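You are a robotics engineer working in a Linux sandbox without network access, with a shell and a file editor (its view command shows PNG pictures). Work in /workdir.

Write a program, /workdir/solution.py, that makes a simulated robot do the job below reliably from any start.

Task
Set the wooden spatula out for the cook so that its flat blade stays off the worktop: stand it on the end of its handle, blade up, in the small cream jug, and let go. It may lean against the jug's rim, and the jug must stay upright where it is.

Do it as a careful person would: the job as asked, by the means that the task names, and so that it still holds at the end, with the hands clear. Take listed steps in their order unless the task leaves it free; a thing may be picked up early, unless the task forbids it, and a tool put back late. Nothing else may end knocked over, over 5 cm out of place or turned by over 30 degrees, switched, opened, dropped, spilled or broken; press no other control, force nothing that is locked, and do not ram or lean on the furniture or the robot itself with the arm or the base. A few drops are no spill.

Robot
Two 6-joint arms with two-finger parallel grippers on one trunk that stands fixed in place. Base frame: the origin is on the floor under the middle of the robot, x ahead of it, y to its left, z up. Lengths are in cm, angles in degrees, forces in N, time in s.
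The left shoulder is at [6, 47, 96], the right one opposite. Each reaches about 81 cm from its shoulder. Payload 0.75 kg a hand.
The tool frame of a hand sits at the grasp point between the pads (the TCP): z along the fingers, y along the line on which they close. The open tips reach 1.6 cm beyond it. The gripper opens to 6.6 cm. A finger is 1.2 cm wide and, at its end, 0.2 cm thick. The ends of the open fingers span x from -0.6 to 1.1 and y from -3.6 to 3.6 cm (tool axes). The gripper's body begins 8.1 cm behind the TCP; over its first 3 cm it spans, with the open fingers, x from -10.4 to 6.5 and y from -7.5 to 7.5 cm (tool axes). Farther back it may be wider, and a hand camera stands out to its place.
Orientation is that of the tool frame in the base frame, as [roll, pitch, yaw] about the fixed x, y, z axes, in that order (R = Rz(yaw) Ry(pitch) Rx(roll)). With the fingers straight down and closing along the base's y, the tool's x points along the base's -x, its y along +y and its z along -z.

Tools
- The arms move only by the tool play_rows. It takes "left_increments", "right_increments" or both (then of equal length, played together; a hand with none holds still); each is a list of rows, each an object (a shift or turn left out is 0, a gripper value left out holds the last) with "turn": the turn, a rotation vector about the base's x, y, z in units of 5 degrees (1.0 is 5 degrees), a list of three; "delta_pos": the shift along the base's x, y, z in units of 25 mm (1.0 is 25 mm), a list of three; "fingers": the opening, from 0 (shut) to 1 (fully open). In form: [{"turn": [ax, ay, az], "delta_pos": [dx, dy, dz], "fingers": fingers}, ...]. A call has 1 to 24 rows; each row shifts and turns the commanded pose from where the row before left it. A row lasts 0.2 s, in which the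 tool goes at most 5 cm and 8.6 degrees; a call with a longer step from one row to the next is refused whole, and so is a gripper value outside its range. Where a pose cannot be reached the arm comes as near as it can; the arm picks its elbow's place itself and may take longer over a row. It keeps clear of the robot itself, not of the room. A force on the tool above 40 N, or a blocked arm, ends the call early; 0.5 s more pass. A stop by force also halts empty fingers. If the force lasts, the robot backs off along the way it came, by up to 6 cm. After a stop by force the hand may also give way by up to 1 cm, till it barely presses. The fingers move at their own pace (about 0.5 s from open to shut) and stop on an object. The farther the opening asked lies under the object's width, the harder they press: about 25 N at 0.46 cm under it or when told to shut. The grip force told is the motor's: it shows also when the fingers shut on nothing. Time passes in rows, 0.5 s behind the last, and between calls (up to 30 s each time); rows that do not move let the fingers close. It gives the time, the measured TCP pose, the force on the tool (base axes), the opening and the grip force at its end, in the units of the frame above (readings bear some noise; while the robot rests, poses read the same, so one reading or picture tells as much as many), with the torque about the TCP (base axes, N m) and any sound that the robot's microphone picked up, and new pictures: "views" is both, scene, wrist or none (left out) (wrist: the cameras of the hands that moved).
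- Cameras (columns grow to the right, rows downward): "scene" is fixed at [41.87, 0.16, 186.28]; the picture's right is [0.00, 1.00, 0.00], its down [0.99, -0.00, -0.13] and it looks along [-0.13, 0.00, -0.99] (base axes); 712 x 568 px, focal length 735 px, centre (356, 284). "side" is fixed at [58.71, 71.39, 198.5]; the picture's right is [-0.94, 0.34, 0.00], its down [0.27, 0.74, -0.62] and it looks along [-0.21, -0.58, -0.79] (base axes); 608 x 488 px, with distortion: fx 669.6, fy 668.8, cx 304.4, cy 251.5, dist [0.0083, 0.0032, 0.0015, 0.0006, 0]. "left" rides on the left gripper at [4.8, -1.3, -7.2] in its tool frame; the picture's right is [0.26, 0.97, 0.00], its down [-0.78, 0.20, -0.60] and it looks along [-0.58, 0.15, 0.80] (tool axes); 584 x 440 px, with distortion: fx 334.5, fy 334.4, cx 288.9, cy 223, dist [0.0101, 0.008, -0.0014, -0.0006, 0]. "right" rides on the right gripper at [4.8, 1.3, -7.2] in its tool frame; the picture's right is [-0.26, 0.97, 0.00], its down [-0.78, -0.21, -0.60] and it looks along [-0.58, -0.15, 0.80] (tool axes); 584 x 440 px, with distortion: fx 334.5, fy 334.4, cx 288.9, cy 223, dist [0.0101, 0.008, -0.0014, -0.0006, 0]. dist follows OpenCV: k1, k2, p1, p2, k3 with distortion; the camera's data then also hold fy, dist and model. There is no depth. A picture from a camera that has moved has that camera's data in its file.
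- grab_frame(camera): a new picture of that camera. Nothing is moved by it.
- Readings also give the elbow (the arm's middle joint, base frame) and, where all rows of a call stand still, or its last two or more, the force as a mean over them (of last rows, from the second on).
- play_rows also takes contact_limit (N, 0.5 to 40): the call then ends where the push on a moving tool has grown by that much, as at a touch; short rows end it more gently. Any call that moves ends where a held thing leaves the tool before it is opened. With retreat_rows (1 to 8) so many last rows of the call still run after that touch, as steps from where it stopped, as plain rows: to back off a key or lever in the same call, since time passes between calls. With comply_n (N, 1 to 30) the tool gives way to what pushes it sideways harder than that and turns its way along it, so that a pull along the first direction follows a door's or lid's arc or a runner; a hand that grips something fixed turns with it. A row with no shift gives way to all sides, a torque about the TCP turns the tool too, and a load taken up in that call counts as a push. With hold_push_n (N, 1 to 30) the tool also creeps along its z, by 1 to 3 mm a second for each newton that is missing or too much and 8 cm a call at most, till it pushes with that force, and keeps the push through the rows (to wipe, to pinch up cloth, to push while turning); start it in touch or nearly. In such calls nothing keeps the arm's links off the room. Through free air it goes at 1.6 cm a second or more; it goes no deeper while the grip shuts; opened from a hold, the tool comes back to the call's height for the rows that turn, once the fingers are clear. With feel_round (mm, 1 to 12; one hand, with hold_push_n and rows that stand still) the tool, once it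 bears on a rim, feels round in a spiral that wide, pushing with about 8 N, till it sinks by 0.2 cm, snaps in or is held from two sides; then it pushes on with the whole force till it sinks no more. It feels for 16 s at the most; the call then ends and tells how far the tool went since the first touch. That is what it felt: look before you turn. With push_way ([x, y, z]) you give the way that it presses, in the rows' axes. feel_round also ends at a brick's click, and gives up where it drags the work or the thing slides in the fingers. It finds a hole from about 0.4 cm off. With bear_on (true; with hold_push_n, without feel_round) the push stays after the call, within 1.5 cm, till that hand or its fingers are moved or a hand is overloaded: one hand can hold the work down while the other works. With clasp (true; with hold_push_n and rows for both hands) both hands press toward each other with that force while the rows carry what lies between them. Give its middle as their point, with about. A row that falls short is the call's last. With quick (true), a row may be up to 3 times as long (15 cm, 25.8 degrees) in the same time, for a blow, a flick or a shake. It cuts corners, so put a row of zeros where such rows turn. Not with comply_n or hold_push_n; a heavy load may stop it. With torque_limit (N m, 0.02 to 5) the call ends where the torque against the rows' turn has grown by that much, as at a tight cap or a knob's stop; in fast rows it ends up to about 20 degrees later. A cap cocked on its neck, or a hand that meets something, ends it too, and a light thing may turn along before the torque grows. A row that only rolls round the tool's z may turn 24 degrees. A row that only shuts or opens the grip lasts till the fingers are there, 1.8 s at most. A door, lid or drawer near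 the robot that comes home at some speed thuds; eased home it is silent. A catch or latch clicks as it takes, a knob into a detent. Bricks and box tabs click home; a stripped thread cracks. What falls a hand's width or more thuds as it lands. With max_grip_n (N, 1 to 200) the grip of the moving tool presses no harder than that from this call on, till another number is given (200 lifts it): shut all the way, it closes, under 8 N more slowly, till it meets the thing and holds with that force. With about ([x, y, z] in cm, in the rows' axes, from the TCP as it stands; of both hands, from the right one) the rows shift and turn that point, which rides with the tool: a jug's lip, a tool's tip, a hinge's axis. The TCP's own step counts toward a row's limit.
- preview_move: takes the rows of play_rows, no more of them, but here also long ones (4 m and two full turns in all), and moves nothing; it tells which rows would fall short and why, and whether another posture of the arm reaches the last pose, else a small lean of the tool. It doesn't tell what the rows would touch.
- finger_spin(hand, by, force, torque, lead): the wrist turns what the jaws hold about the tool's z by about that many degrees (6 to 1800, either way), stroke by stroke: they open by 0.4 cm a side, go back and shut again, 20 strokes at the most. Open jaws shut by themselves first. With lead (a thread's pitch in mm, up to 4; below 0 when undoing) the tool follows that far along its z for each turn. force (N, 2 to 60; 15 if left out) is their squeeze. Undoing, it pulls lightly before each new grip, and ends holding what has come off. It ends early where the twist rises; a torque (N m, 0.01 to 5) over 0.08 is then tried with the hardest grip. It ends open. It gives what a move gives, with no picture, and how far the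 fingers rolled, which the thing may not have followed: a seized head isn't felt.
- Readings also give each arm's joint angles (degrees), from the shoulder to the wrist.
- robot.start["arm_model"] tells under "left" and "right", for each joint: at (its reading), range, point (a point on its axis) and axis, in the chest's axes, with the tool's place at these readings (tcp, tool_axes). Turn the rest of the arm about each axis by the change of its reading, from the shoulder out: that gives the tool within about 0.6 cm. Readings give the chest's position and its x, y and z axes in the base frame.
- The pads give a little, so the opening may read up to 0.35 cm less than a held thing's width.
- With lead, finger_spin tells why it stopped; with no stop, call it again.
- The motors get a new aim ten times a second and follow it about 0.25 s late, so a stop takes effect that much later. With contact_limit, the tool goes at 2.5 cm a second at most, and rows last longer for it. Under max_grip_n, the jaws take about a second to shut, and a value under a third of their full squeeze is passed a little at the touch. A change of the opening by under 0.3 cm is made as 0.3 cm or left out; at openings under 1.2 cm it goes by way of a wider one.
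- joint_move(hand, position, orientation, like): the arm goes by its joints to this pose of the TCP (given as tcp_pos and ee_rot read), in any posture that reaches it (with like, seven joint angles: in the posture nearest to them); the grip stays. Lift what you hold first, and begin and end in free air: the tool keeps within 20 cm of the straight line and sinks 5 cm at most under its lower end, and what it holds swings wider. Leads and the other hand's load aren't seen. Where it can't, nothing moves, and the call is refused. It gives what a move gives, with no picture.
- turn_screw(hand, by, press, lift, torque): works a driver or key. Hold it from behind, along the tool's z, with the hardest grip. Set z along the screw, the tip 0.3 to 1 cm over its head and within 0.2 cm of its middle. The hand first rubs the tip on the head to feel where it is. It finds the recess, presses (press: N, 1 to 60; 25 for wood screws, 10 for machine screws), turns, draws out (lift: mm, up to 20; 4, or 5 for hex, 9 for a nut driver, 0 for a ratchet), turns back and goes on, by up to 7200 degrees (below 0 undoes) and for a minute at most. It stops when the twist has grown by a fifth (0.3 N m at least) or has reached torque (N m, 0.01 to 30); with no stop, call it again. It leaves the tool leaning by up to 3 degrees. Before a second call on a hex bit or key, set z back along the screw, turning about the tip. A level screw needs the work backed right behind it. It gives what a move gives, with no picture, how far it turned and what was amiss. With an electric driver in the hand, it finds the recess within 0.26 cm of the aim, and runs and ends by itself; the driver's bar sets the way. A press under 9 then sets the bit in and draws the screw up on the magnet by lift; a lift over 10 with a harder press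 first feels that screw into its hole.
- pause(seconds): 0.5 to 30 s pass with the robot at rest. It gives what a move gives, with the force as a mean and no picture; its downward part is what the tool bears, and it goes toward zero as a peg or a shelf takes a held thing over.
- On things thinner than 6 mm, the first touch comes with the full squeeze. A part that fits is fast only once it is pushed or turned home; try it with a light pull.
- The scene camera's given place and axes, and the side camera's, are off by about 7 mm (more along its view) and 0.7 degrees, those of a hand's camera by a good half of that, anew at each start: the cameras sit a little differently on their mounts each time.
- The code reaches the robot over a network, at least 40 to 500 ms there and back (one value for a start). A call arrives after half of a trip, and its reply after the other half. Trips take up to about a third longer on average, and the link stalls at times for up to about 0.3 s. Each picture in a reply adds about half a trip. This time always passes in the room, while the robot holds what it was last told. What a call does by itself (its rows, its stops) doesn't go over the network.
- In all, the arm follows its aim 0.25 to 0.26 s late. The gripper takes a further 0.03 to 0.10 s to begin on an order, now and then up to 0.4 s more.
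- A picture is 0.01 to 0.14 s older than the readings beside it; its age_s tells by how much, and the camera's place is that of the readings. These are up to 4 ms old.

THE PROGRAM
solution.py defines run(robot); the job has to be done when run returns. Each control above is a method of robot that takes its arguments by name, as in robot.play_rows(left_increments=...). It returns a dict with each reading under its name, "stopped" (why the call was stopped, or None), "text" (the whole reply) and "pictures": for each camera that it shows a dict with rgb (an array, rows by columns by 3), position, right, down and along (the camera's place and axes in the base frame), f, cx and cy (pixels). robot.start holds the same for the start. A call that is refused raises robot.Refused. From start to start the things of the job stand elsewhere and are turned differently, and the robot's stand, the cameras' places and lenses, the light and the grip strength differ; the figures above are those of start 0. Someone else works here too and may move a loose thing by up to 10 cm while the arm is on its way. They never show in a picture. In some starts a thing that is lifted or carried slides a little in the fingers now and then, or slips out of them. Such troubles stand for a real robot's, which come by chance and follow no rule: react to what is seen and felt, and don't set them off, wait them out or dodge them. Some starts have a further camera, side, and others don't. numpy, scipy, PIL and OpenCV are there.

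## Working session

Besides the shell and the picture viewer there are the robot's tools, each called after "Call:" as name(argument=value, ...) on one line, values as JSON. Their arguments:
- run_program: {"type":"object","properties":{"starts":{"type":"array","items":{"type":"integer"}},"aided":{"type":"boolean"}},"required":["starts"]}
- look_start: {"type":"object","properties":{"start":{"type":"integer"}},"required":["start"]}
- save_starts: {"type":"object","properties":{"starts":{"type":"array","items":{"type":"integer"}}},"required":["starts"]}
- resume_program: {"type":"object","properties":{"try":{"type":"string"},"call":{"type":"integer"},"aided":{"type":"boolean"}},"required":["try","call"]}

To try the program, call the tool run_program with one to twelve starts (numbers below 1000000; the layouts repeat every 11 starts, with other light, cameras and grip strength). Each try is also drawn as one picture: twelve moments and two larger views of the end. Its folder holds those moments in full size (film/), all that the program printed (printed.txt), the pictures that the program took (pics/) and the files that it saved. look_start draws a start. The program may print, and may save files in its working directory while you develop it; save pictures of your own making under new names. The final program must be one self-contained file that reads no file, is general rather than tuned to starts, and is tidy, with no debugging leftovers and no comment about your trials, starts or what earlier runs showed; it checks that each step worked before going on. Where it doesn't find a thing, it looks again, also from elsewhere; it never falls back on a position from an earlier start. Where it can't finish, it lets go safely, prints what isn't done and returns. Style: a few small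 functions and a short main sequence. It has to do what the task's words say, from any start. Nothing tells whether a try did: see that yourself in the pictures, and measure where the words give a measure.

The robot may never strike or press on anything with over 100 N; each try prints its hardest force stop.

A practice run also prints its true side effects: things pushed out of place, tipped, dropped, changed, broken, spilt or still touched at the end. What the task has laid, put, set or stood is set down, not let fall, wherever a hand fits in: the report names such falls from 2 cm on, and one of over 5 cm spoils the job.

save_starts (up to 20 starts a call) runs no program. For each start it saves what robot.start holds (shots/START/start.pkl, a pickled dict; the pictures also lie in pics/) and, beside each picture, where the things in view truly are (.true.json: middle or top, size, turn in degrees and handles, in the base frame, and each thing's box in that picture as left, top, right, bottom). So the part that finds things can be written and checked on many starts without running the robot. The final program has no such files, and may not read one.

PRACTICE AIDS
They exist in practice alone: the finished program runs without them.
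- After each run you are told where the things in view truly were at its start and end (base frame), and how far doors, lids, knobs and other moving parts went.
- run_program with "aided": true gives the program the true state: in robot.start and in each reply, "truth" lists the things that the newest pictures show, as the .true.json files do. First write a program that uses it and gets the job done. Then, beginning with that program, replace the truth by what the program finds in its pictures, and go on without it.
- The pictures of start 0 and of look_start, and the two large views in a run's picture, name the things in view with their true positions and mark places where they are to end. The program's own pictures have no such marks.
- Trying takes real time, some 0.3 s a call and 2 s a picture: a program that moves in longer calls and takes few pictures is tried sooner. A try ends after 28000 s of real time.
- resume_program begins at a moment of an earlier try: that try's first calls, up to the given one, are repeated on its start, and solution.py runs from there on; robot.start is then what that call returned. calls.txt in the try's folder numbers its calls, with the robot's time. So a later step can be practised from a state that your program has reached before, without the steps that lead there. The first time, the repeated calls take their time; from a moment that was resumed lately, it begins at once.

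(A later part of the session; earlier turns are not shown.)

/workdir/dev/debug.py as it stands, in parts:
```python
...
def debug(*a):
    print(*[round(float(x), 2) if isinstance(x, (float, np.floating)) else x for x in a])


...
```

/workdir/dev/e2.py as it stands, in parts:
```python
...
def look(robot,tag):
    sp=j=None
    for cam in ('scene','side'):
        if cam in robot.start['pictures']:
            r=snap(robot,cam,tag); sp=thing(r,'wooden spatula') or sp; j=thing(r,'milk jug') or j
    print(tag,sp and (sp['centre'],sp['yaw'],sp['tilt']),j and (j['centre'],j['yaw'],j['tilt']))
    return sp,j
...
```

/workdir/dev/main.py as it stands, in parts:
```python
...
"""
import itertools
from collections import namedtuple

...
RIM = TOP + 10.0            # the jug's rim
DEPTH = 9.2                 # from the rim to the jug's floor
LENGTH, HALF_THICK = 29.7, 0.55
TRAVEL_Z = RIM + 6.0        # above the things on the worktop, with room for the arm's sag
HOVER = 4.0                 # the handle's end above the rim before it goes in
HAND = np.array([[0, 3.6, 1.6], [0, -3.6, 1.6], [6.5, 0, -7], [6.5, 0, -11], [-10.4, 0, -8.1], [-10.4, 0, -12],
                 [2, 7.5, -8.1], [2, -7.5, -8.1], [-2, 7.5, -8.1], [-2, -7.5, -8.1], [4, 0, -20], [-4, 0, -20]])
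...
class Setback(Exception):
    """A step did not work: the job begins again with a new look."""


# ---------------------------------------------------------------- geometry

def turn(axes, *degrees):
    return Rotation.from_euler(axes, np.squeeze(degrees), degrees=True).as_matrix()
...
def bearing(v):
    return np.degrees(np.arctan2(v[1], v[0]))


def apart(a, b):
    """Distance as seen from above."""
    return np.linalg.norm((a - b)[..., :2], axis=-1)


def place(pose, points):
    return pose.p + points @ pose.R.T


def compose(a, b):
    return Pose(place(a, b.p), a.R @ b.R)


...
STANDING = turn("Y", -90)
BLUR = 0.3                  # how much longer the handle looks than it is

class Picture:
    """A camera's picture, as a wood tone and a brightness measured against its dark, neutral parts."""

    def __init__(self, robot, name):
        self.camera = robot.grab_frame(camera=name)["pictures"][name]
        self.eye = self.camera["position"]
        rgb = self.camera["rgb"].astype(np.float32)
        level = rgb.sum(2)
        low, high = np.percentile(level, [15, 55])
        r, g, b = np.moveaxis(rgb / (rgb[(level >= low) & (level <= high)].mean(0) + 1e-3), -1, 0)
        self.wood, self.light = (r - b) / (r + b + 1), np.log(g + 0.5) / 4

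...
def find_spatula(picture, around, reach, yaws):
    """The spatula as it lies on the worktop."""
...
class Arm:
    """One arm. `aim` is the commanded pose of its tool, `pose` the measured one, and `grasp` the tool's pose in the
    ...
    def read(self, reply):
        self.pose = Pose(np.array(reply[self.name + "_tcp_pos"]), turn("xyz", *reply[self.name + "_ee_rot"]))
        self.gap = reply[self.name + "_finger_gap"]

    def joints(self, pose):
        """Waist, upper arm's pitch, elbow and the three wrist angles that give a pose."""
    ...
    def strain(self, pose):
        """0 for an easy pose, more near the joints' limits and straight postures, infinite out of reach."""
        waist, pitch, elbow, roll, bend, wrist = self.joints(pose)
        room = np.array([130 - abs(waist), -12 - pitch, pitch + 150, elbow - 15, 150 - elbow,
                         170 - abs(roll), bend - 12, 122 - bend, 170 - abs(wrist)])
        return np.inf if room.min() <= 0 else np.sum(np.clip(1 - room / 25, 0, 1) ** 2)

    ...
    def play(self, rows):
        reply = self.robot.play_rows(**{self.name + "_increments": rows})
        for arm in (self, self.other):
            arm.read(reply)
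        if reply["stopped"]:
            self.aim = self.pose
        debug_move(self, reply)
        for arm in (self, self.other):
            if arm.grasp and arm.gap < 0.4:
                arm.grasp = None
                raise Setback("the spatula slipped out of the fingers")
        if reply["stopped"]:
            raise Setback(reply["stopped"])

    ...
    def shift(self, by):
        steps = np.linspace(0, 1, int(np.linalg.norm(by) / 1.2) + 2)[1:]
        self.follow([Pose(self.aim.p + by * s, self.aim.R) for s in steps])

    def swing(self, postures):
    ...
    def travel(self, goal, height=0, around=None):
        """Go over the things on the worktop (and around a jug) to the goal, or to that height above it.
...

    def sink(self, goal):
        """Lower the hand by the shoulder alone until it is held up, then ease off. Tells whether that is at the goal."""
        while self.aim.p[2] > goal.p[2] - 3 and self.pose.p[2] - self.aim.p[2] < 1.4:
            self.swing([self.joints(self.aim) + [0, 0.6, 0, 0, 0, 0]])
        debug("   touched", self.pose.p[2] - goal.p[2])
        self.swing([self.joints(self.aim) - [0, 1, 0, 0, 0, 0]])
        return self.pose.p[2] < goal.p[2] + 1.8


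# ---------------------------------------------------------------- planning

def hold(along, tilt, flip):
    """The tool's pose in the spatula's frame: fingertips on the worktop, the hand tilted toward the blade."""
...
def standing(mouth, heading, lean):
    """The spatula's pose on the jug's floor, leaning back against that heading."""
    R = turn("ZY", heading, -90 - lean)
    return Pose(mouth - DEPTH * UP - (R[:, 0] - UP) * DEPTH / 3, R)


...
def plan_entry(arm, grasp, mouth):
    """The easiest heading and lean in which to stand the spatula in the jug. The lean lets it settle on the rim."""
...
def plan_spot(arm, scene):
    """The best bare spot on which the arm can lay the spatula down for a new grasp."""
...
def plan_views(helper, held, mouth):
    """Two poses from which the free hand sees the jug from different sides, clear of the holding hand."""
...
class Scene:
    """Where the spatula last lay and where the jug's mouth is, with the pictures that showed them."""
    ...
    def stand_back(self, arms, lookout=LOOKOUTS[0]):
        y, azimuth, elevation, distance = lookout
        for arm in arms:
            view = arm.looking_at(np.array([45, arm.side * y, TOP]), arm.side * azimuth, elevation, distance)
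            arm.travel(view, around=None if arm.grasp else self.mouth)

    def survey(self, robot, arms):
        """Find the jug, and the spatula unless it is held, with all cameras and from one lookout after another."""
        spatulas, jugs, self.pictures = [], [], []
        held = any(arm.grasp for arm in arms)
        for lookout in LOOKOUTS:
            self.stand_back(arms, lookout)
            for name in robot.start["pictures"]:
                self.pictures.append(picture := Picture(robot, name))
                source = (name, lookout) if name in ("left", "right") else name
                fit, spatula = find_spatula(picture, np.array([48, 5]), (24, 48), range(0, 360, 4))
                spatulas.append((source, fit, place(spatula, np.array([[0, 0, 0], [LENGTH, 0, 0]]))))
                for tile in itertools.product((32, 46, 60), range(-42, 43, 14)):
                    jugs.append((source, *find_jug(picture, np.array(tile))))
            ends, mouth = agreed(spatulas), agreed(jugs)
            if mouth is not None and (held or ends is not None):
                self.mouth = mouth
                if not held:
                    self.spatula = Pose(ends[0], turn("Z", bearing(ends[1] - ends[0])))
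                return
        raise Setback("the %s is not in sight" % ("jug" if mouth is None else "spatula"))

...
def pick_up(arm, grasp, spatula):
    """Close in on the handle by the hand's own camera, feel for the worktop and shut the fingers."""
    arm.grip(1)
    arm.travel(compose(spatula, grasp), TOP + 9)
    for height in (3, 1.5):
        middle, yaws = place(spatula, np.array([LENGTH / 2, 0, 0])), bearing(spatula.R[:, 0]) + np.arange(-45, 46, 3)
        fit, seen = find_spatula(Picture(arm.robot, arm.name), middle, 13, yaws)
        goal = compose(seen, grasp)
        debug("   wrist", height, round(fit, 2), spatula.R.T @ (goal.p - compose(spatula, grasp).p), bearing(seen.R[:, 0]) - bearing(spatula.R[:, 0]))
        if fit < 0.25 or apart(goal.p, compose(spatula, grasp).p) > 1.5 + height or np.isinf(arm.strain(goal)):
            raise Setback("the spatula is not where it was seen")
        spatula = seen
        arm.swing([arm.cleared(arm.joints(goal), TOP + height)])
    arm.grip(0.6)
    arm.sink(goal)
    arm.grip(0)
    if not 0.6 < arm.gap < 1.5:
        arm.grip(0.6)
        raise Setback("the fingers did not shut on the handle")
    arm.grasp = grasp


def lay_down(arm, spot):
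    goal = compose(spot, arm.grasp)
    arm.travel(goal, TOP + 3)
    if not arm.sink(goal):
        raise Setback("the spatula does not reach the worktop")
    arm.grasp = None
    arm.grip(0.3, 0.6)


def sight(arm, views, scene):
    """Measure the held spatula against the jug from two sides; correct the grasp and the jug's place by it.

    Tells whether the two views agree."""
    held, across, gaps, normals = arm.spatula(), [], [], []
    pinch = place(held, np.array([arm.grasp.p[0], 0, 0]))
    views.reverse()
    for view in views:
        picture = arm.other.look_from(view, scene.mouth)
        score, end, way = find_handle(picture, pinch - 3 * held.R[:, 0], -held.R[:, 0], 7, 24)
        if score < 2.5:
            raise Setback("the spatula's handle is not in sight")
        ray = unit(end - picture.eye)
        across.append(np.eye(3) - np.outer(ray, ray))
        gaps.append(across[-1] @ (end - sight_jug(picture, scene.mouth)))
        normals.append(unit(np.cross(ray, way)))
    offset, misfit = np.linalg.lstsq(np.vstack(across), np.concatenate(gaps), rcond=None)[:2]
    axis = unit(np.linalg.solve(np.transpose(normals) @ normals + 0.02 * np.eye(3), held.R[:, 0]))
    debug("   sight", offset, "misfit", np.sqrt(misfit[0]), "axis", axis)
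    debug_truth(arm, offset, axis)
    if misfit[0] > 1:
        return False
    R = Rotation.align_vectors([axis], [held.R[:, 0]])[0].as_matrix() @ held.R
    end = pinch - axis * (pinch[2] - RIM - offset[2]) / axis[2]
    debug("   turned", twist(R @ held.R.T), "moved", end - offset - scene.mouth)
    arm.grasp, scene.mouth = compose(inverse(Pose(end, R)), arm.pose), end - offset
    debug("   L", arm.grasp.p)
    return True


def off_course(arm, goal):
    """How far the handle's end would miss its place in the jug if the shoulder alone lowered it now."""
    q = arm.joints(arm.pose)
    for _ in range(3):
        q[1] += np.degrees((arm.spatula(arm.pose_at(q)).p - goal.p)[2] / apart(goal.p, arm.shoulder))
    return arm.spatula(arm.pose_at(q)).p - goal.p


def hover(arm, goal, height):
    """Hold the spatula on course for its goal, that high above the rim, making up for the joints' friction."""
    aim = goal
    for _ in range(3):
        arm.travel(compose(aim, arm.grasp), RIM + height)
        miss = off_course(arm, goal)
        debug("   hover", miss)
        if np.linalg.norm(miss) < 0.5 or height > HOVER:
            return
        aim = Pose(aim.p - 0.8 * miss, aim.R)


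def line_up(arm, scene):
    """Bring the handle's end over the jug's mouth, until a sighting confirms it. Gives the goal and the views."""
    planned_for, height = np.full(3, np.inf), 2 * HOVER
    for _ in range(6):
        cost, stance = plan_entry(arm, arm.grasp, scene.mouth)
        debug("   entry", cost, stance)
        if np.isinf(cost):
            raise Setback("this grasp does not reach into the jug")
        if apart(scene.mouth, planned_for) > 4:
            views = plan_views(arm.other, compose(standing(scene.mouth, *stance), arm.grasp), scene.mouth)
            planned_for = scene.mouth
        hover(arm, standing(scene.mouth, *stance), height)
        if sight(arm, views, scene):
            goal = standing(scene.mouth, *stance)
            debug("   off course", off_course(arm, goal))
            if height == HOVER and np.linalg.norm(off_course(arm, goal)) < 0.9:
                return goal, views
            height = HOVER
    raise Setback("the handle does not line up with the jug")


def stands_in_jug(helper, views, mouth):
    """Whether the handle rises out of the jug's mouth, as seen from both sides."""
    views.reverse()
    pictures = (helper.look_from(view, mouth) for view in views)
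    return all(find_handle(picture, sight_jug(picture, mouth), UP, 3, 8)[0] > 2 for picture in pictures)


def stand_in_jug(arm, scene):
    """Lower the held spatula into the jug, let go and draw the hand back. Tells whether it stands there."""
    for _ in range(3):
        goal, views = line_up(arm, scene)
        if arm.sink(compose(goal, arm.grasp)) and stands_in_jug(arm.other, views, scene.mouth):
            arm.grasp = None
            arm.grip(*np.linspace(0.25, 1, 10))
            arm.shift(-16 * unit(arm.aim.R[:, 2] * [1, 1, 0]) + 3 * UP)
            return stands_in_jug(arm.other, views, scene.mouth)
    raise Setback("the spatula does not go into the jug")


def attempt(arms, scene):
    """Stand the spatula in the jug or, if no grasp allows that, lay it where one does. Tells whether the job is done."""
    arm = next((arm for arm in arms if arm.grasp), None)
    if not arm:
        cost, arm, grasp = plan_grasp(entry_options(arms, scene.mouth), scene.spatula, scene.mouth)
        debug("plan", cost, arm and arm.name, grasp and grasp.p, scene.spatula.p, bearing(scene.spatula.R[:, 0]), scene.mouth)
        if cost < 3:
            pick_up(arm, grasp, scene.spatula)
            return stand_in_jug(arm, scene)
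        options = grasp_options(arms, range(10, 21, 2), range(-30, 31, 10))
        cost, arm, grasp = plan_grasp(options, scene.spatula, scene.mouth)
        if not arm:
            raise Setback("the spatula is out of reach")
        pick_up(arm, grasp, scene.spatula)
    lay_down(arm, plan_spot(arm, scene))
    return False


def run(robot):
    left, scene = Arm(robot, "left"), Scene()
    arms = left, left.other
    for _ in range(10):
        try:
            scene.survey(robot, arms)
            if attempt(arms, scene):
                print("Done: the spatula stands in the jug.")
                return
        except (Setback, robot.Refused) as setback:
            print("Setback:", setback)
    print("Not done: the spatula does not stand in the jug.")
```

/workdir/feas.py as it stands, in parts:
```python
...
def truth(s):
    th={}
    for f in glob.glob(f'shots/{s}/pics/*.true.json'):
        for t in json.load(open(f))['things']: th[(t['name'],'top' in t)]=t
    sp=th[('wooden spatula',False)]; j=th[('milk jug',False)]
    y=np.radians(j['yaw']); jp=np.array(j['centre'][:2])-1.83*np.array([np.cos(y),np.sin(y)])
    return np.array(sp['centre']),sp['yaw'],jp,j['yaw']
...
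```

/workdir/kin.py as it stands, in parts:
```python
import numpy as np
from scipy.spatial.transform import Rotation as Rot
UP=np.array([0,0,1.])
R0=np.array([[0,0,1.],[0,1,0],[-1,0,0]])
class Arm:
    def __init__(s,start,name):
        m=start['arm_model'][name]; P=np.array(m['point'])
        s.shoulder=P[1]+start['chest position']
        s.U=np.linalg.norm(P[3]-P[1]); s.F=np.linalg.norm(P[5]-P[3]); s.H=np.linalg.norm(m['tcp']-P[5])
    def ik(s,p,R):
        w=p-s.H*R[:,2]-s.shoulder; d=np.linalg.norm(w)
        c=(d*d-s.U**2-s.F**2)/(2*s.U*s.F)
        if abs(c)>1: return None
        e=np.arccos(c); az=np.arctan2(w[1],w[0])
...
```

```bash
cd /workdir; python3 - <<'E'
s=open('dev/main.py').read()
def sub(a,b,new):
    global s
    i=s.index(a); j=s.index(b,i) if b else len(s); s=s[:i]+new+s[j:]
def rep(a,b):
    global s
    assert s.count(a)==1,(a,s.count(a)); s=s.replace(a,b)
rep('''        r, g, b = np.moveaxis(rgb / (rgb[(level >= low) & (level <= high)].mean(0) + 1e-3), -1, 0)
        self.wood, self.light = (r - b) / (r + b + 1), np.log(g + 0.5) / 4''','''        _, green, blue = np.moveaxis(rgb / (rgb[(level >= low) & (level <= high)].mean(0) + 1e-3), -1, 0)
        self.wood, self.light = 1.5 * (green - blue) / (green + blue + 1), np.log(green + 0.5) / 4''')
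rep('as a wood tone and a brightness measured','as a wood tone (yellowness) and a brightness, both measured')
rep('''    """A step did not work: the job begins again with a new look."""
''','''    """A step did not work: the job begins again with a new look."""


class Impasse(Exception):
    """Nothing is left to try."""
''')
rep('BLUR = 0.3 ','BLUR = 0.5 ')
rep('''HOVER = 4.0                 # the handle's end above the rim before it goes in
''','''HOVERS = 8, 4, 5.5, 3.5, 5, 4, 6   # heights of the handle's end over the rim, each with another background
''')
sub('    def sink','# ----','''    def sink(self, goal):
        """Lower the hand by the shoulder alone until it is held up, then ease off. Gives its height over the goal."""
        while self.pose.p[2] - self.aim.p[2] < 1.4:
            if self.aim.p[2] < goal.p[2] - 4:
                raise Setback("the hand touches nothing where it should")
            self.swing([self.joints(self.aim) + [0, 0.6, 0, 0, 0, 0]])
        debug("   touched", self.pose.p[2] - goal.p[2])
        self.swing([self.joints(self.aim) - [0, 1, 0, 0, 0, 0]])
        return self.pose.p[2] - goal.p[2]


''')
rep('raise Setback("the %s is not in sight" % ("jug"','raise Impasse("the %s is not in sight" % ("jug"')
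rep('raise Setback("the spatula is out of reach")','raise Impasse("the spatula is out of reach")')
rep('if fit < 0.25 or apart','if fit < 0.15 or apart')
rep('    if not arm.sink(goal):','    if arm.sink(goal) > 2.5:')
rep('''    Tells whether the two views agree."""''','''    Gives how far the two views disagree."""''')
rep('''    if misfit[0] > 1:
        return False
''','''    if misfit[0] > 2.5 ** 2:
        return np.inf
''')
rep('''    debug("   L", arm.grasp.p)
    return True''','''    debug("   L", arm.grasp.p)
    return np.sqrt(misfit[0])''')
sub('def hover(','def stands_in_jug','''def line_up(arm, scene):
    """Bring the handle's end over the jug's mouth, until a sighting confirms it. Gives the goal and the views."""
    goal = None
    for height in HOVERS:
        if goal is None or shifted > 4 or np.isinf(arm.strain(compose(goal, arm.grasp))):
            cost, stance = plan_entry(arm, arm.grasp, scene.mouth)
            debug("   entry", cost, stance)
            if np.isinf(cost):
                raise Setback("this grasp does not reach into the jug")
            goal = standing(scene.mouth, *stance)
            views = plan_views(arm.other, compose(goal, arm.grasp), scene.mouth)
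        arm.travel(compose(goal, arm.grasp), RIM + height)
        debug("   hover", off_course(arm, goal))
        misfit = sight(arm, views, scene)
        goal = standing(scene.mouth, *stance)
        shifted = np.linalg.norm(off_course(arm, goal))
        debug("   off course", off_course(arm, goal))
        if height < HOVERS[0] and misfit < 1 and shifted < 0.9:
            return goal, views
    raise Setback("the handle does not line up with the jug")


''')
rep('if arm.sink(compose(goal, arm.grasp)) and stands','if arm.sink(compose(goal, arm.grasp)) < DEPTH / 2 and stands')
rep('arm.shift(-16 *','arm.shift(-20 *')
sub('def run(robot)',None,'''def give_up(arms, scene):
    with contextlib.suppress(Setback):
        for arm in arms:
            if arm.grasp:
                lay_down(arm, plan_spot(arm, scene))
        scene.stand_back(arms)


def run(robot):
    left, scene = Arm(robot, "left"), Scene()
    arms = left, left.other
    for _ in range(ATTEMPTS):
        try:
            scene.survey(robot, arms)
            if attempt(arms, scene):
                print("Done: the spatula stands in the jug.")
                return
        except Setback as setback:
            print("Setback:", setback)
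        except Impasse as impasse:
            print("Giving up:", impasse)
            break
    give_up(arms, scene)
    print("Not done: the spatula does not stand in the jug.")
''')
rep('import itertools\n','import contextlib\nimport itertools\n')
rep('HAND = np','ATTEMPTS = 16\nHAND = np')
rep('''        reply = self.robot.play_rows(**{self.name + "_increments": rows})
''','''        try:
            reply = self.robot.play_rows(**{self.name + "_increments": rows})
        except self.robot.Refused as refusal:
            raise Impasse(refusal)
''')
rep('contextlib.suppress(Setback)','contextlib.suppress(Setback, Impasse)')
open('dev/main.py','w').write(s)
E
cat dev/main.py dev/debug.py > solution.py; cat > dev/tglobal.py <<'E'
import sys,pickle,time; sys.path[:0]=['/workdir']
from solution import *
from feas import truth
class Rb:
    def __init__(s,r): s.r=r
    def grab_frame(s,camera): return s.r
for st in range(int(sys.argv[1]),40,2):
    d=pickle.load(open(f'shots/{st}/start.pkl','rb')); c,yaw,jp,_=truth(st); row=[]
    for name in ('scene','side','left'):
        fit,sp=find_spatula(Picture(Rb(d),name), np.array([48, 5]), (24, 48), range(0, 360, 4))
        mid=place(sp,np.array([LENGTH/2,0,0])); row.append(f"{name} {fit:.2f} {apart(mid,c):4.1f} {(bearing(sp.R[:,0])-yaw+180)%360-180:5.0f}")
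    print(st,' | '.join(row),flush=True)
E
(OMP_NUM_THREADS=1 python3 dev/tglobal.py 0 > /tmp/g0 & OMP_NUM_THREADS=1 python3 dev/tglobal.py 1 > /tmp/g1; wait); sort -n /tmp/g0 /tmp/g1
```

```text
0 scene 0.77  1.0     0 | side 0.71  0.5    -0 | left 0.73  2.2    -4
1 scene 0.76  2.0     0 | side 0.77  0.4    -0 | left 0.53  1.8     2
2 scene 0.72  2.2    -0 | side 0.70  0.7     0 | left 0.56  1.5    -3
3 scene 0.76  0.7    -0 | side 0.74  0.9     0 | left 0.77  1.2    -2
4 scene 0.64  2.1    -0 | side 0.79  0.5     0 | left 0.44  2.6     2
5 scene 0.80  1.3     0 | side 0.78  0.8     0 | left 0.51  2.9     4
6 scene 0.67  1.2     0 | side 0.74  0.2    -0 | left 0.55  0.5     0
7 scene 0.57  1.6    -0 | side 0.65  1.6     0 | left 0.67  0.7     4
8 scene 0.50  2.3     0 | side 0.65  0.3    -0 | left 0.42  2.3    -2
9 scene 0.79  1.0     0 | side 0.79  0.5     0 | left 0.69  1.3     2
10 scene 0.78  0.5    -0 | side 0.75  0.7     0 | left 0.07 44.1    74
11 scene 0.59  1.5    -1 | side 0.49  0.8    -1 | left 0.74  2.7    -6
12 scene 0.62  0.1    -0 | side 0.62  1.7     0 | left 0.46  1.6     2
13 scene 0.72  2.7    -0 | side 0.70  2.1     0 | left 0.65  2.2    -2
14 scene 0.68  1.2     0 | side 0.30  0.7     0 | left 0.77  0.4    -1
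15 scene 0.60  1.2    -0 | side 0.73  0.6    -0 | left 0.42  2.4     2
16 scene 0.80  1.9     0 | side 0.79  0.5    -0 | left 0.54  3.1     4
17 scene 0.79  1.1     0 | side 0.73  0.7    -0 | left 0.54  0.5     0
18 scene 0.75  1.4    -1 | side 0.67  0.3     1 | left 0.64  1.0     4
19 scene 0.75  0.6    -1 | side 0.73  0.3     0 | left 0.68  3.3    -0
20 scene 0.61  1.4     1 | side 0.78  0.7     1 | left 0.38 43.3  -109
21 scene 0.77  1.1     0 | side 0.76  0.6     0 | left 0.11 41.5    71
22 scene 0.77  2.2     0 | side 0.59  1.2     0 | left 0.71  1.7    -5
23 scene 0.77  0.9     0 | side 0.72  0.7     0 | left 0.57  1.9    -0
24 scene 0.59  1.3    -0 | side 0.65  1.3     0 | left 0.58  1.7    -3
25 scene 0.72  0.4    -1 | side 0.75  0.5    -0 | left 0.78  1.3    -1
26 scene 0.71  0.8    -1 | side 0.76  0.9     0 | left 0.49  2.6     3
27 scene 0.77  0.8     0 | side 0.77  1.0     0 | left 0.03 32.7    88
28 scene 0.76  1.5    -0 | side 0.71  0.5     0 | left 0.56  0.1    -0
29 scene 0.77  0.4    -0 | side 0.63  0.9    -0 | left 0.43  0.5     2
30 scene 0.61  1.8     0 | side 0.62  1.6    -0 | left 0.64  2.8    -0
31 scene 0.75  1.7    -1 | side 0.74  1.4     0 | left 0.58  1.2     2
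32 scene 0.79  0.4     0 | side 0.78  0.7     0 | left 0.06 39.5  -112
33 scene 0.74  2.1    -0 | side 0.73  0.4    -0 | left 0.74  2.1    -6
34 scene 0.77  0.5     0 | side 0.72  1.0     1 | left 0.50  1.6     2
35 scene 0.74  0.2     0 | side 0.67  0.3     0 | left 0.56  2.2    -3
36 scene 0.74  0.4     0 | side 0.73  0.5    -0 | left 0.78  1.1    -2
37 scene 0.46  1.0    -0 | side 0.59  0.4    -1 | left 0.45  2.0    -0
38 scene 0.74  0.8     0 | side 0.74  0.3     0 | left 0.07 36.2   -98
39 scene 0.61  1.7    -0 | side 0.76  0.4     0 | left 0.56  0.5     0
```

Call:
run_program(starts=[110,111,112,113,114,115,116,117,118,119,120])

```text
start 110: the program ran to its end; ended at 247 s after 124 calls; force stops 0; side effects: none; picture: runs/011_start110/film.png
truly, at the start (base frame, cm): wooden spatula middle [44.4, 17.8, 92.9], turned -143.0 degrees; milk jug top [36.9, -12.2, 93.1], turned -57.0 degrees; milk jug middle [37.9, -13.7, 97.3], turned -57.0 degrees; clear clip box middle [69.0, -6.2, 96.9], turned -90.0 degrees
truly, at the end (base frame, cm): wooden spatula middle [38.3, -16.2, 106.6], turned -75.0 degrees; milk jug top [36.9, -12.2, 93.1], turned -57.0 degrees; milk jug middle [37.9, -13.7, 97.3], turned -57.0 degrees; clear clip box middle [69.0, -6.2, 96.9], turned -90.0 degrees; kitchen scale tare button middle [63.9, -58.7, 94.2], slid to -0.0 (shut 0.0, open 0.2); small baking tray middle [73.5, 24.8, 93.5], turned -88.0 degrees; grey-blue bowl middle [70.0, -29.2, 96.5], turned -90.0 degrees
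truly, parts that move: cutlery drawer slides from 0 (shut) to 420 (open) mm: 0 at the start, 0 to 0 on the way, 0 at the end; kitchen scale tare button slides from 0 (shut) to 2 (open) mm: -0 at the start, -0 to -0 on the way, -0 at the end
8, 0.2, 0.0] q=[ -7 -13  94  37 107 -81]  
      t=230.3 r p=[ 13.96 -12.2  122.15] err=[-0.2 -0.2  0.5] gap=6.59 F=[0.8, -11.4, -13.5] q=[ 87  -2  64 -19 105  78]  
   jug [0.63, 0.57] [ 35.48 -11.24 102.41]
   handle 3.89 [ 35.45 -12.27 109.54] [-0.01 -0.16  0.99]
      t=234.8 l p=[ 36.92 -12.79 109.17] err=[-0.1  0.   0.1] gap=6.59 F=[-2.0, 0.8, 3.5] q=[  52   33   69   96   39 -106]  
      t=238.9 l p=[ 38.02   6.84 111.22] err=[ 0.3 -0.3 -0.8] gap=6.59 F=[13.6, -10.7, 0.5] q=[  32    9  103   96   59 -114]  
   jug [0.62, 0.58] [ 35.41 -11.26 102.43]
   handle 3.99 [ 34.57 -15.38 108.72] [-0.05 -0.37  0.93]
      t=241.4 r p=[ 13.95 -12.04 122.21] err=[-0.2 -0.1  0.5] gap=6.59 F=[0.1, -6.1, -4.8] q=[ 87  -2  63 -19 106  78]  
      t=247.0 r p=[ 32.25 -38.52 115.47] err=[-0.2 -0.2  0.8] gap=6.59 F=[1.0, 0.8, 5.0] q=[ -7 -14  94  37 107 -81]  
   jug [0.54, 0.5] [ 38.62 -11.84 103.48]
   handle 4.38 [ 41.82 -12.82 110.23] [ 0.26 -0.07  0.96]
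Done: the spatula stands in the jug.
............................................................................................................................................................................................................................................................................................................................................................................................................................................................................................................................................................................................................................................................................................................................................................................................................................................................................................................................................................................................................................................................................................................................................................................................................................................................................................................................................................................................................................................................................................................................................................

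start 111: the program ran to its end; ended at 155 s after 73 calls; force stops 0; side effects: none; picture: runs/011_start111/film.png
truly, at the start (base frame, cm): wooden spatula middle [47.5, 19.1, 92.9], turned 99.0 degrees; milk jug top [50.8, -6.3, 93.1], turned 137.0 degrees; milk jug middle [49.5, -5.1, 97.3], turned 137.0 degrees; clear clip box middle [69.0, 7.1, 96.9], turned -90.0 degrees
truly, at the end (base frame, cm): wooden spatula middle [53.4, -10.2, 106.4], turned -63.0 degrees; milk jug top [50.8, -6.3, 93.1], turned 137.0 degrees; milk jug middle [49.5, -5.1, 97.3], turned 137.0 degrees; clear clip box middle [69.0, 7.1, 96.9], turned -90.0 degrees; kitchen scale tare button middle [63.9, -45.4, 94.2], slid to -0.0 (shut 0.0, open 0.2); grey-blue bowl middle [70.0, -15.9, 96.5], turned -90.0 degrees; kitchen scale middle [72.5, -39.9, 93.2], turned -90.0 degrees; front lid clip middle [82.5, 5.1, 92.9], turned to 0.0 degrees (shut 0.0, open 90.0); small baking tray middle [73.5, 38.1, 93.5], turned -88.0 degrees
truly, parts that move: kitchen scale tare button slides from 0 (shut) to 2 (open) mm: -0 at the start, -0 to -0 on the way, -0 at the end; cutlery drawer slides from 0 (shut) to 420 (open) mm: 0 at the start, 0 to 0 on the way, 0 at the end; front lid clip turns from 0 (shut) to 90 (open) degrees: 0 at the start, 0 to 0 on the way, 0 at the end; left lid clip turns from 0 (shut) to 90 (open) degrees: 0 at the start, 0 to 0 on the way, 0 at the end; right lid clip turns from 0 (shut) to 90 (open) degrees: 0 at the start, 0 to 0 on the way, 0 at the end
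.59 F=[-3.9, 0.3, -0.7] q=[  5  13  63  38 104 -69]  
      t=136.5 r p=[ 24.87  -4.96 119.05] err=[-0.2 -0.1  0.7] gap=6.59 F=[0.6, 0.8, 6.9] q=[ 75  12  54 -22  94  67]  
   jug [0.51, 0.46] [ 50.46  -6.7  103.07]
   handle 4.26 [ 50.25  -8.65 110.17] [-0.01 -0.13  0.99]
      t=141.8 l p=[ 51.44  -9.13 110.02] err=[-0.2  0.  -0.5] gap=6.56 F=[-13.4, 11.8, -2.3] q=[ 44  45  38  41  39 -45]  
      t=146.1 l p=[ 44.86   9.12 112.  ] err=[ 0.3 -0.4 -1.5] gap=6.56 F=[15.4, -11.0, 2.8] q=[ 32   6  95  68  39 -80]  
   jug [0.53, 0.49] [ 50.46  -6.75 103.07]
   handle 4.22 [ 49.87 -10.02 109.77] [-0.04 -0.31  0.95]
      t=149.0 r p=[ 24.85  -4.82 118.73] err=[-0.2  0.   0.4] gap=6.59 F=[0.0, -3.3, 2.6] q=[ 75  12  54 -22  94  67]  
      t=154.6 r p=[ 45.28 -31.2  115.32] err=[-0.1 -0.   0.6] gap=6.59 F=[-7.9, 1.0, -1.4] q=[  6  13  63  38 104 -68]  
   jug [0.51, 0.47] [ 49.97  -6.75 102.69]
   handle 4.11 [ 54.42  -8.17 108.8 ] [ 0.36 -0.1   0.93]
Done: the spatula stands in the jug.
.........................................................................................................................................................................................................................................................................................................................................................................................................................................................................................................................................................................................................................................................................................................................................................................................................................................................................................................................................................................................................................................................................................................................................................................................................................................................................................................................................................................................................................................................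...................................................................................................

start 112: the program ran to its end; ended at 177 s after 90 calls; force stops 0; side effects: none; picture: runs/011_start112/film.png
truly, at the start (base frame, cm): wooden spatula middle [45.8, 24.6, 92.9], turned 51.0 degrees; milk jug top [39.0, -3.7, 93.1], turned 66.0 degrees; milk jug middle [39.7, -2.0, 97.3], turned 66.0 degrees; small baking tray middle [73.5, 34.2, 93.5], turned -88.0 degrees; clear clip box middle [69.0, 3.2, 96.9], turned -90.0 degrees
truly, at the end (base frame, cm): wooden spatula middle [40.2, -7.8, 106.6], turned -75.0 degrees; milk jug top [39.0, -3.7, 93.1], turned 66.0 degrees; milk jug middle [39.7, -2.0, 97.3], turned 66.0 degrees; clear clip box middle [69.0, 3.2, 96.9], turned -90.0 degrees; small baking tray middle [73.5, 34.2, 93.5], turned -88.0 degrees; grey-blue bowl middle [70.0, -19.8, 96.5], turned -90.0 degrees
truly, parts that move: kitchen scale tare button slides from 0 (shut) to 2 (open) mm: -0 at the start, -0 to -0 on the way, -0 at the end; cutlery drawer slides from 0 (shut) to 420 (open) mm: 0 at the start, 0 to 0 on the way, 0 at the end; front lid clip turns from 0 (shut) to 90 (open) degrees: 0 at the start, 0 to 0 on the way, 0 at the end
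 -0.3, -4.1] q=[ 14  -4  75  31 108 -59]  
      t=161.0 r p=[ 13.87  -4.98 118.79] err=[-0.1 -0.3  0.5] gap=6.61 F=[0.0, -12.3, -8.5] q=[ 92   9  59 -27 100  81]  
   jug [0.6, 0.55] [ 40.46  -2.45 103.74]
   handle 4.49 [ 40.49  -4.16 110.97] [ 0.01 -0.15  0.99]
      t=165.6 l p=[ 39.31  -4.76 109.89] err=[-0.   0.1  0. ] gap=6.54 F=[-4.6, 3.2, 3.0] q=[  45   22   82   89   42 -100]  
      t=169.7 l p=[ 38.93  15.   111.93] err=[ 0.5 -0.1 -1. ] gap=6.54 F=[14.8, -7.4, 0.1] q=[  21    1  108   85   65 -105]  
   jug [0.59, 0.56] [ 40.84  -2.42 103.41]
   handle 4.45 [ 40.33  -7.35 109.27] [-0.02 -0.42  0.91]
      t=172.1 r p=[ 13.86  -4.83 118.76] err=[-0.1 -0.1  0.5] gap=6.61 F=[-1.2, -6.6, -3.4] q=[ 92   9  58 -27 100  81]  
      t=177.3 r p=[ 34.56 -29.69 119.04] err=[-0.1 -0.2  0.7] gap=6.61 F=[-0.3, 1.2, 1.4] q=[ 14  -4  75  31 107 -59]  
   jug [0.61, 0.57] [ 40.28  -3.22 101.43]
   handle 4.53 [ 43.23  -4.16 108.28] [ 0.24 -0.07  0.97]
Done: the spatula stands in the jug.
.........................................................................................................................................................................................................................................................................................................................................................................................................................................................................................................................................................................................................................................................................................................................................................................................................................................................................................................................................................................................................................................................................................................................................................................................................................................................................................................................................................................................................................................................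...................................................................................................

start 113: the program ran to its end; ended at 712 s after 215 calls; force stops 0; side effects: none; picture: runs/011_start113/film.png
truly, at the start (base frame, cm): wooden spatula middle [45.4, 16.2, 92.9], turned -166.0 degrees; milk jug top [45.0, -3.0, 93.1], turned 21.0 degrees; milk jug middle [46.7, -2.3, 97.3], turned 21.0 degrees; clear clip box middle [69.0, 14.9, 96.9], turned -90.0 degrees
truly, at the end (base frame, cm): wooden spatula middle [46.3, 9.8, 92.9], turned -159.0 degrees; milk jug top [45.0, -3.0, 93.1], turned 21.0 degrees; kitchen scale tare button middle [63.9, -37.6, 94.2], slid to -0.0 (shut 0.0, open 0.2); milk jug middle [46.7, -2.3, 97.3], turned 21.0 degrees
truly, parts that move: kitchen scale tare button slides from 0 (shut) to 2 (open) mm: -0 at the start, -0 to -0 on the way, -0 at the end; front lid clip turns from 0 (shut) to 90 (open) degrees: 0 at the start, 0 to 0 on the way, 0 at the end; right lid clip turns from 0 (shut) to 90 (open) degrees: 0 at the start, 0 to 0 on the way, 0 at the end; left lid clip turns from 0 (shut) to 90 (open) degrees: 0 at the start, 0 to 0 on the way, 0 at the end
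05 -45]  
      t=693.2 l p=[ 28.67  38.03 115.96] err=[-0.3  0.2  0.4] gap=6.59 F=[-2.9, -0.1, -0.3] q=[  6 -22  95  20 105 -45]  
      t=698.7 l p=[ 50.79  12.66 103.99] err=[-0.1  0.1  0.4] gap=6.59 F=[2.9, -2.7, 7.4] q=[  37   46   22    0  104 -122]  
   wrist 3 0.55 [-0.22  0.99  0.  ] 0.0
Setback: the spatula is not where it was seen
      t=701.7 l p=[ 49.94  13.26 109.23] err=[ 0.2 -0.2 -1.7] gap=6.59 F=[-7.2, 4.7, -9.1] q=[  38   41   20    0  105 -122]  
      t=707.4 l p=[ 29.78  37.54 117.02] err=[0.5 0.1 0.1] gap=6.59 F=[11.6, -3.6, 9.9] q=[  7 -20  91  19 105 -48]  
      t=708.9 l p=[ 28.82  38.01 116.32] err=[-0.1  0.2  0.7] gap=6.59 F=[0.7, 1.0, 7.9] q=[  6 -22  94  20 105 -45]  
      t=709.9 r p=[ 28.84 -38.08 115.92] err=[-0.1 -0.3  0.5] gap=6.59 F=[-1.4, 0.1, -0.6] q=[  6 -21  94  20 106 -45]  
      t=711.4 r p=[ 28.75 -38.06 116.05] err=[-0.2 -0.2  0.6] gap=6.59 F=[-3.9, 1.2, -1.0] q=[  6 -21  94  20 106 -45]  
Not done: the spatula does not stand in the jug.
.........................................................................................................................................................................................................................................................................................................................................................................................................................................................................................................................................................................................................................................................................................................................................................................................................................................................................................................................................................................................................................................................................................................................................................................................................................................................................................................................................................................................................................................................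...................................................................................................

start 114: the program ran to its end; ended at 124 s after 69 calls; force stops 0; side effects: none; picture: runs/011_start114/film.png
truly, at the start (base frame, cm): wooden spatula middle [38.6, 20.9, 92.9], turned -99.0 degrees; milk jug top [48.6, -15.1, 93.1], turned 123.0 degrees; milk jug middle [47.6, -13.6, 97.3], turned 123.0 degrees; clear clip box middle [64.0, 2.3, 96.9], turned -90.0 degrees; grey-blue bowl middle [65.0, -20.7, 96.5], turned -90.0 degrees; small baking tray middle [68.5, 33.3, 93.5], turned -88.0 degrees
truly, at the end (base frame, cm): wooden spatula middle [48.1, -10.9, 106.6], turned 98.0 degrees; milk jug top [48.6, -15.1, 93.1], turned 123.0 degrees; clear clip box middle [64.0, 2.3, 96.9], turned -90.0 degrees; milk jug middle [47.6, -13.6, 97.3], turned 123.0 degrees; kitchen scale tare button middle [58.9, -50.2, 94.2], slid to -0.0 (shut 0.0, open 0.2); kitchen scale middle [67.5, -44.7, 93.2], turned -90.0 degrees; grey-blue bowl middle [65.0, -20.7, 96.5], turned -90.0 degrees; front lid clip middle [77.5, 0.3, 92.9], turned to 0.0 degrees (shut 0.0, open 90.0); small baking tray middle [68.5, 33.3, 93.5], turned -88.0 degrees
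truly, parts that move: kitchen scale tare button slides from 0 (shut) to 2 (open) mm: -0 at the start, -0 to -0 on the way, -0 at the end; cutlery drawer slides from 0 (shut) to 420 (open) mm: 0 at the start, 0 to 0 on the way, 0 at the end; front lid clip turns from 0 (shut) to 90 (open) degrees: 0 at the start, 0 to 0 on the way, 0 at the end; right lid clip turns from 0 (shut) to 90 (open) degrees: 0 at the start, 0 to 0 on the way, 0 at the end
=[-2.6, 2.2, -0.8] q=[ -9  -4  84  37 103 -75]  
      t=107.9 r p=[ 23.31 -10.94 118.66] err=[-0.3 -0.3  0.4] gap=6.59 F=[-2.4, -9.8, -5.3] q=[ 77   1  69 -26  95  78]  
   jug [0.55, 0.51] [ 46.32 -14.21 100.9 ]
   handle 4.18 [ 46.45 -12.09 107.95] [0.01 0.15 0.99]
      t=112.5 l p=[ 49.43  -9.77 112.26] err=[-0.   0.   0.2] gap=6.56 F=[-0.2, 0.2, 3.9] q=[ 44  41  54  94  34 -92]  
      t=116.5 l p=[ 45.15   9.32 113.67] err=[ 0.4 -0.3 -1.4] gap=6.56 F=[16.2, -10.8, -0.3] q=[  28   10  100  103   51 -108]  
   jug [0.54, 0.49] [ 46.68 -14.36 100.57]
   handle 3.93 [ 46.29  -9.54 106.43] [-0.01  0.45  0.89]
      t=118.8 r p=[ 23.31 -10.79 118.66] err=[-0.3 -0.2  0.4] gap=6.59 F=[-0.8, -5.9, -2.2] q=[ 77   1  69 -26  95  78]  
      t=123.9 r p=[ 39.11 -40.19 115.39] err=[ 0.  -0.2  0.7] gap=6.59 F=[-1.7, 0.7, 1.5] q=[ -9  -4  84  37 103 -75]  
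   jug [0.53, 0.49] [ 48.48 -13.69 105.51]
   handle 4.14 [ 46.59 -13.11 112.69] [-0.14  0.04  0.99]
Done: the spatula stands in the jug.
............................................................................................................................................................................................................................................................................................................................................................................................................................................................................................................................................................................................................................................................................................................................................................................................................................................................................................................................................................................................................................................................................................................................................................................................................................................................................................................................................................................................................................................................................................................................................................

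start 115: the program ran to its end; ended at 125 s after 71 calls; force stops 0; side effects: none; picture: runs/011_start115/film.png
truly, at the start (base frame, cm): wooden spatula middle [47.2, 27.3, 92.9], turned -101.0 degrees; milk jug top [51.1, -12.2, 93.1], turned 167.0 degrees; milk jug middle [49.3, -11.8, 97.3], turned 167.0 degrees
truly, at the end (base frame, cm): wooden spatula middle [50.7, -8.0, 106.6], turned 96.0 degrees; milk jug top [51.1, -12.2, 93.1], turned 167.0 degrees; milk jug middle [49.3, -11.8, 97.3], turned 167.0 degrees; clear clip box middle [74.0, 2.0, 96.9], turned -90.0 degrees; kitchen scale tare button middle [68.9, -50.5, 94.2], slid to -0.0 (shut 0.0, open 0.2); grey-blue bowl middle [75.0, -21.0, 96.5], turned -90.0 degrees; small baking tray middle [78.5, 33.0, 93.5], turned -88.0 degrees; kitchen scale middle [77.5, -45.0, 93.2], turned -90.0 degrees; front lid clip middle [87.5, 0.0, 92.9], turned to 0.0 degrees (shut 0.0, open 90.0)
truly, parts that move: cutlery drawer slides from 0 (shut) to 420 (open) mm: 0 at the start, 0 to 0 on the way, 0 at the end; kitchen scale tare button slides from 0 (shut) to 2 (open) mm: -0 at the start, -0 to -0 on the way, -0 at the end; front lid clip turns from 0 (shut) to 90 (open) degrees: 0 at the start, 0 to 0 on the way, 0 at the end
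0.6] gap=6.61 F=[-2.3, -0.3, 0.3] q=[ -2   1  79  37 100 -69]  
      t=108.6 r p=[ 26.15  -6.8  119.  ] err=[-0.2 -0.2  0.7] gap=6.61 F=[-1.7, -1.5, 2.4] q=[ 74  12  54 -25  98  74]  
   jug [0.7, 0.66] [ 50.71 -11.48 101.6 ]
   handle 4.27 [ 50.93  -9.43 108.76] [0.02 0.16 0.99]
      t=113.3 l p=[ 51.99  -7.44 112.26] err=[ 0.1  0.  -0.3] gap=6.61 F=[3.6, -2.5, 3.5] q=[ 38  46  42  86  46 -82]  
      t=117.3 l p=[ 50.06  12.1  113.97] err=[ 0.6 -0.3 -1.6] gap=6.61 F=[18.7, -8.5, 0.4] q=[ 20  19  86  94  64 -98]  
   jug [0.7, 0.66] [ 50.71 -11.48 101.6 ]
   handle 4.28 [ 50.58  -6.47 107.4 ] [0.01 0.43 0.9 ]
      t=119.6 r p=[ 26.17  -6.65 118.77] err=[-0.2 -0.   0.5] gap=6.61 F=[-1.8, -5.9, -3.1] q=[ 74  12  54 -25  98  74]  
      t=124.7 r p=[ 41.81 -36.33 115.48] err=[-0.1 -0.3  0.8] gap=6.61 F=[2.9, 0.6, 6.6] q=[ -2   1  79  37 100 -69]  
   jug [0.59, 0.54] [ 50.56 -11.36 103.3 ]
   handle 4.02 [ 48.88 -10.86 110.53] [-0.14  0.04  0.99]
Done: the spatula stands in the jug.
.........................................................................................................................................................................................................................................................................................................................................................................................................................................................................................................................................................................................................................................................................................................................................................................................................................................................................................................................................................................................................................................................................................................................................................................................................................................................................................................................................................................................................................................................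...................................................................................................

start 116: the program ran to its end; ended at 144 s after 72 calls; force stops 0; side effects: none; picture: runs/011_start116/film.png
truly, at the start (base frame, cm): wooden spatula middle [39.9, 8.9, 92.9], turned -102.0 degrees; milk jug top [36.8, -13.0, 93.1], turned -95.0 degrees; milk jug middle [36.6, -14.8, 97.3], turned -95.0 degrees; clear clip box middle [69.0, -9.6, 96.9], turned -90.0 degrees
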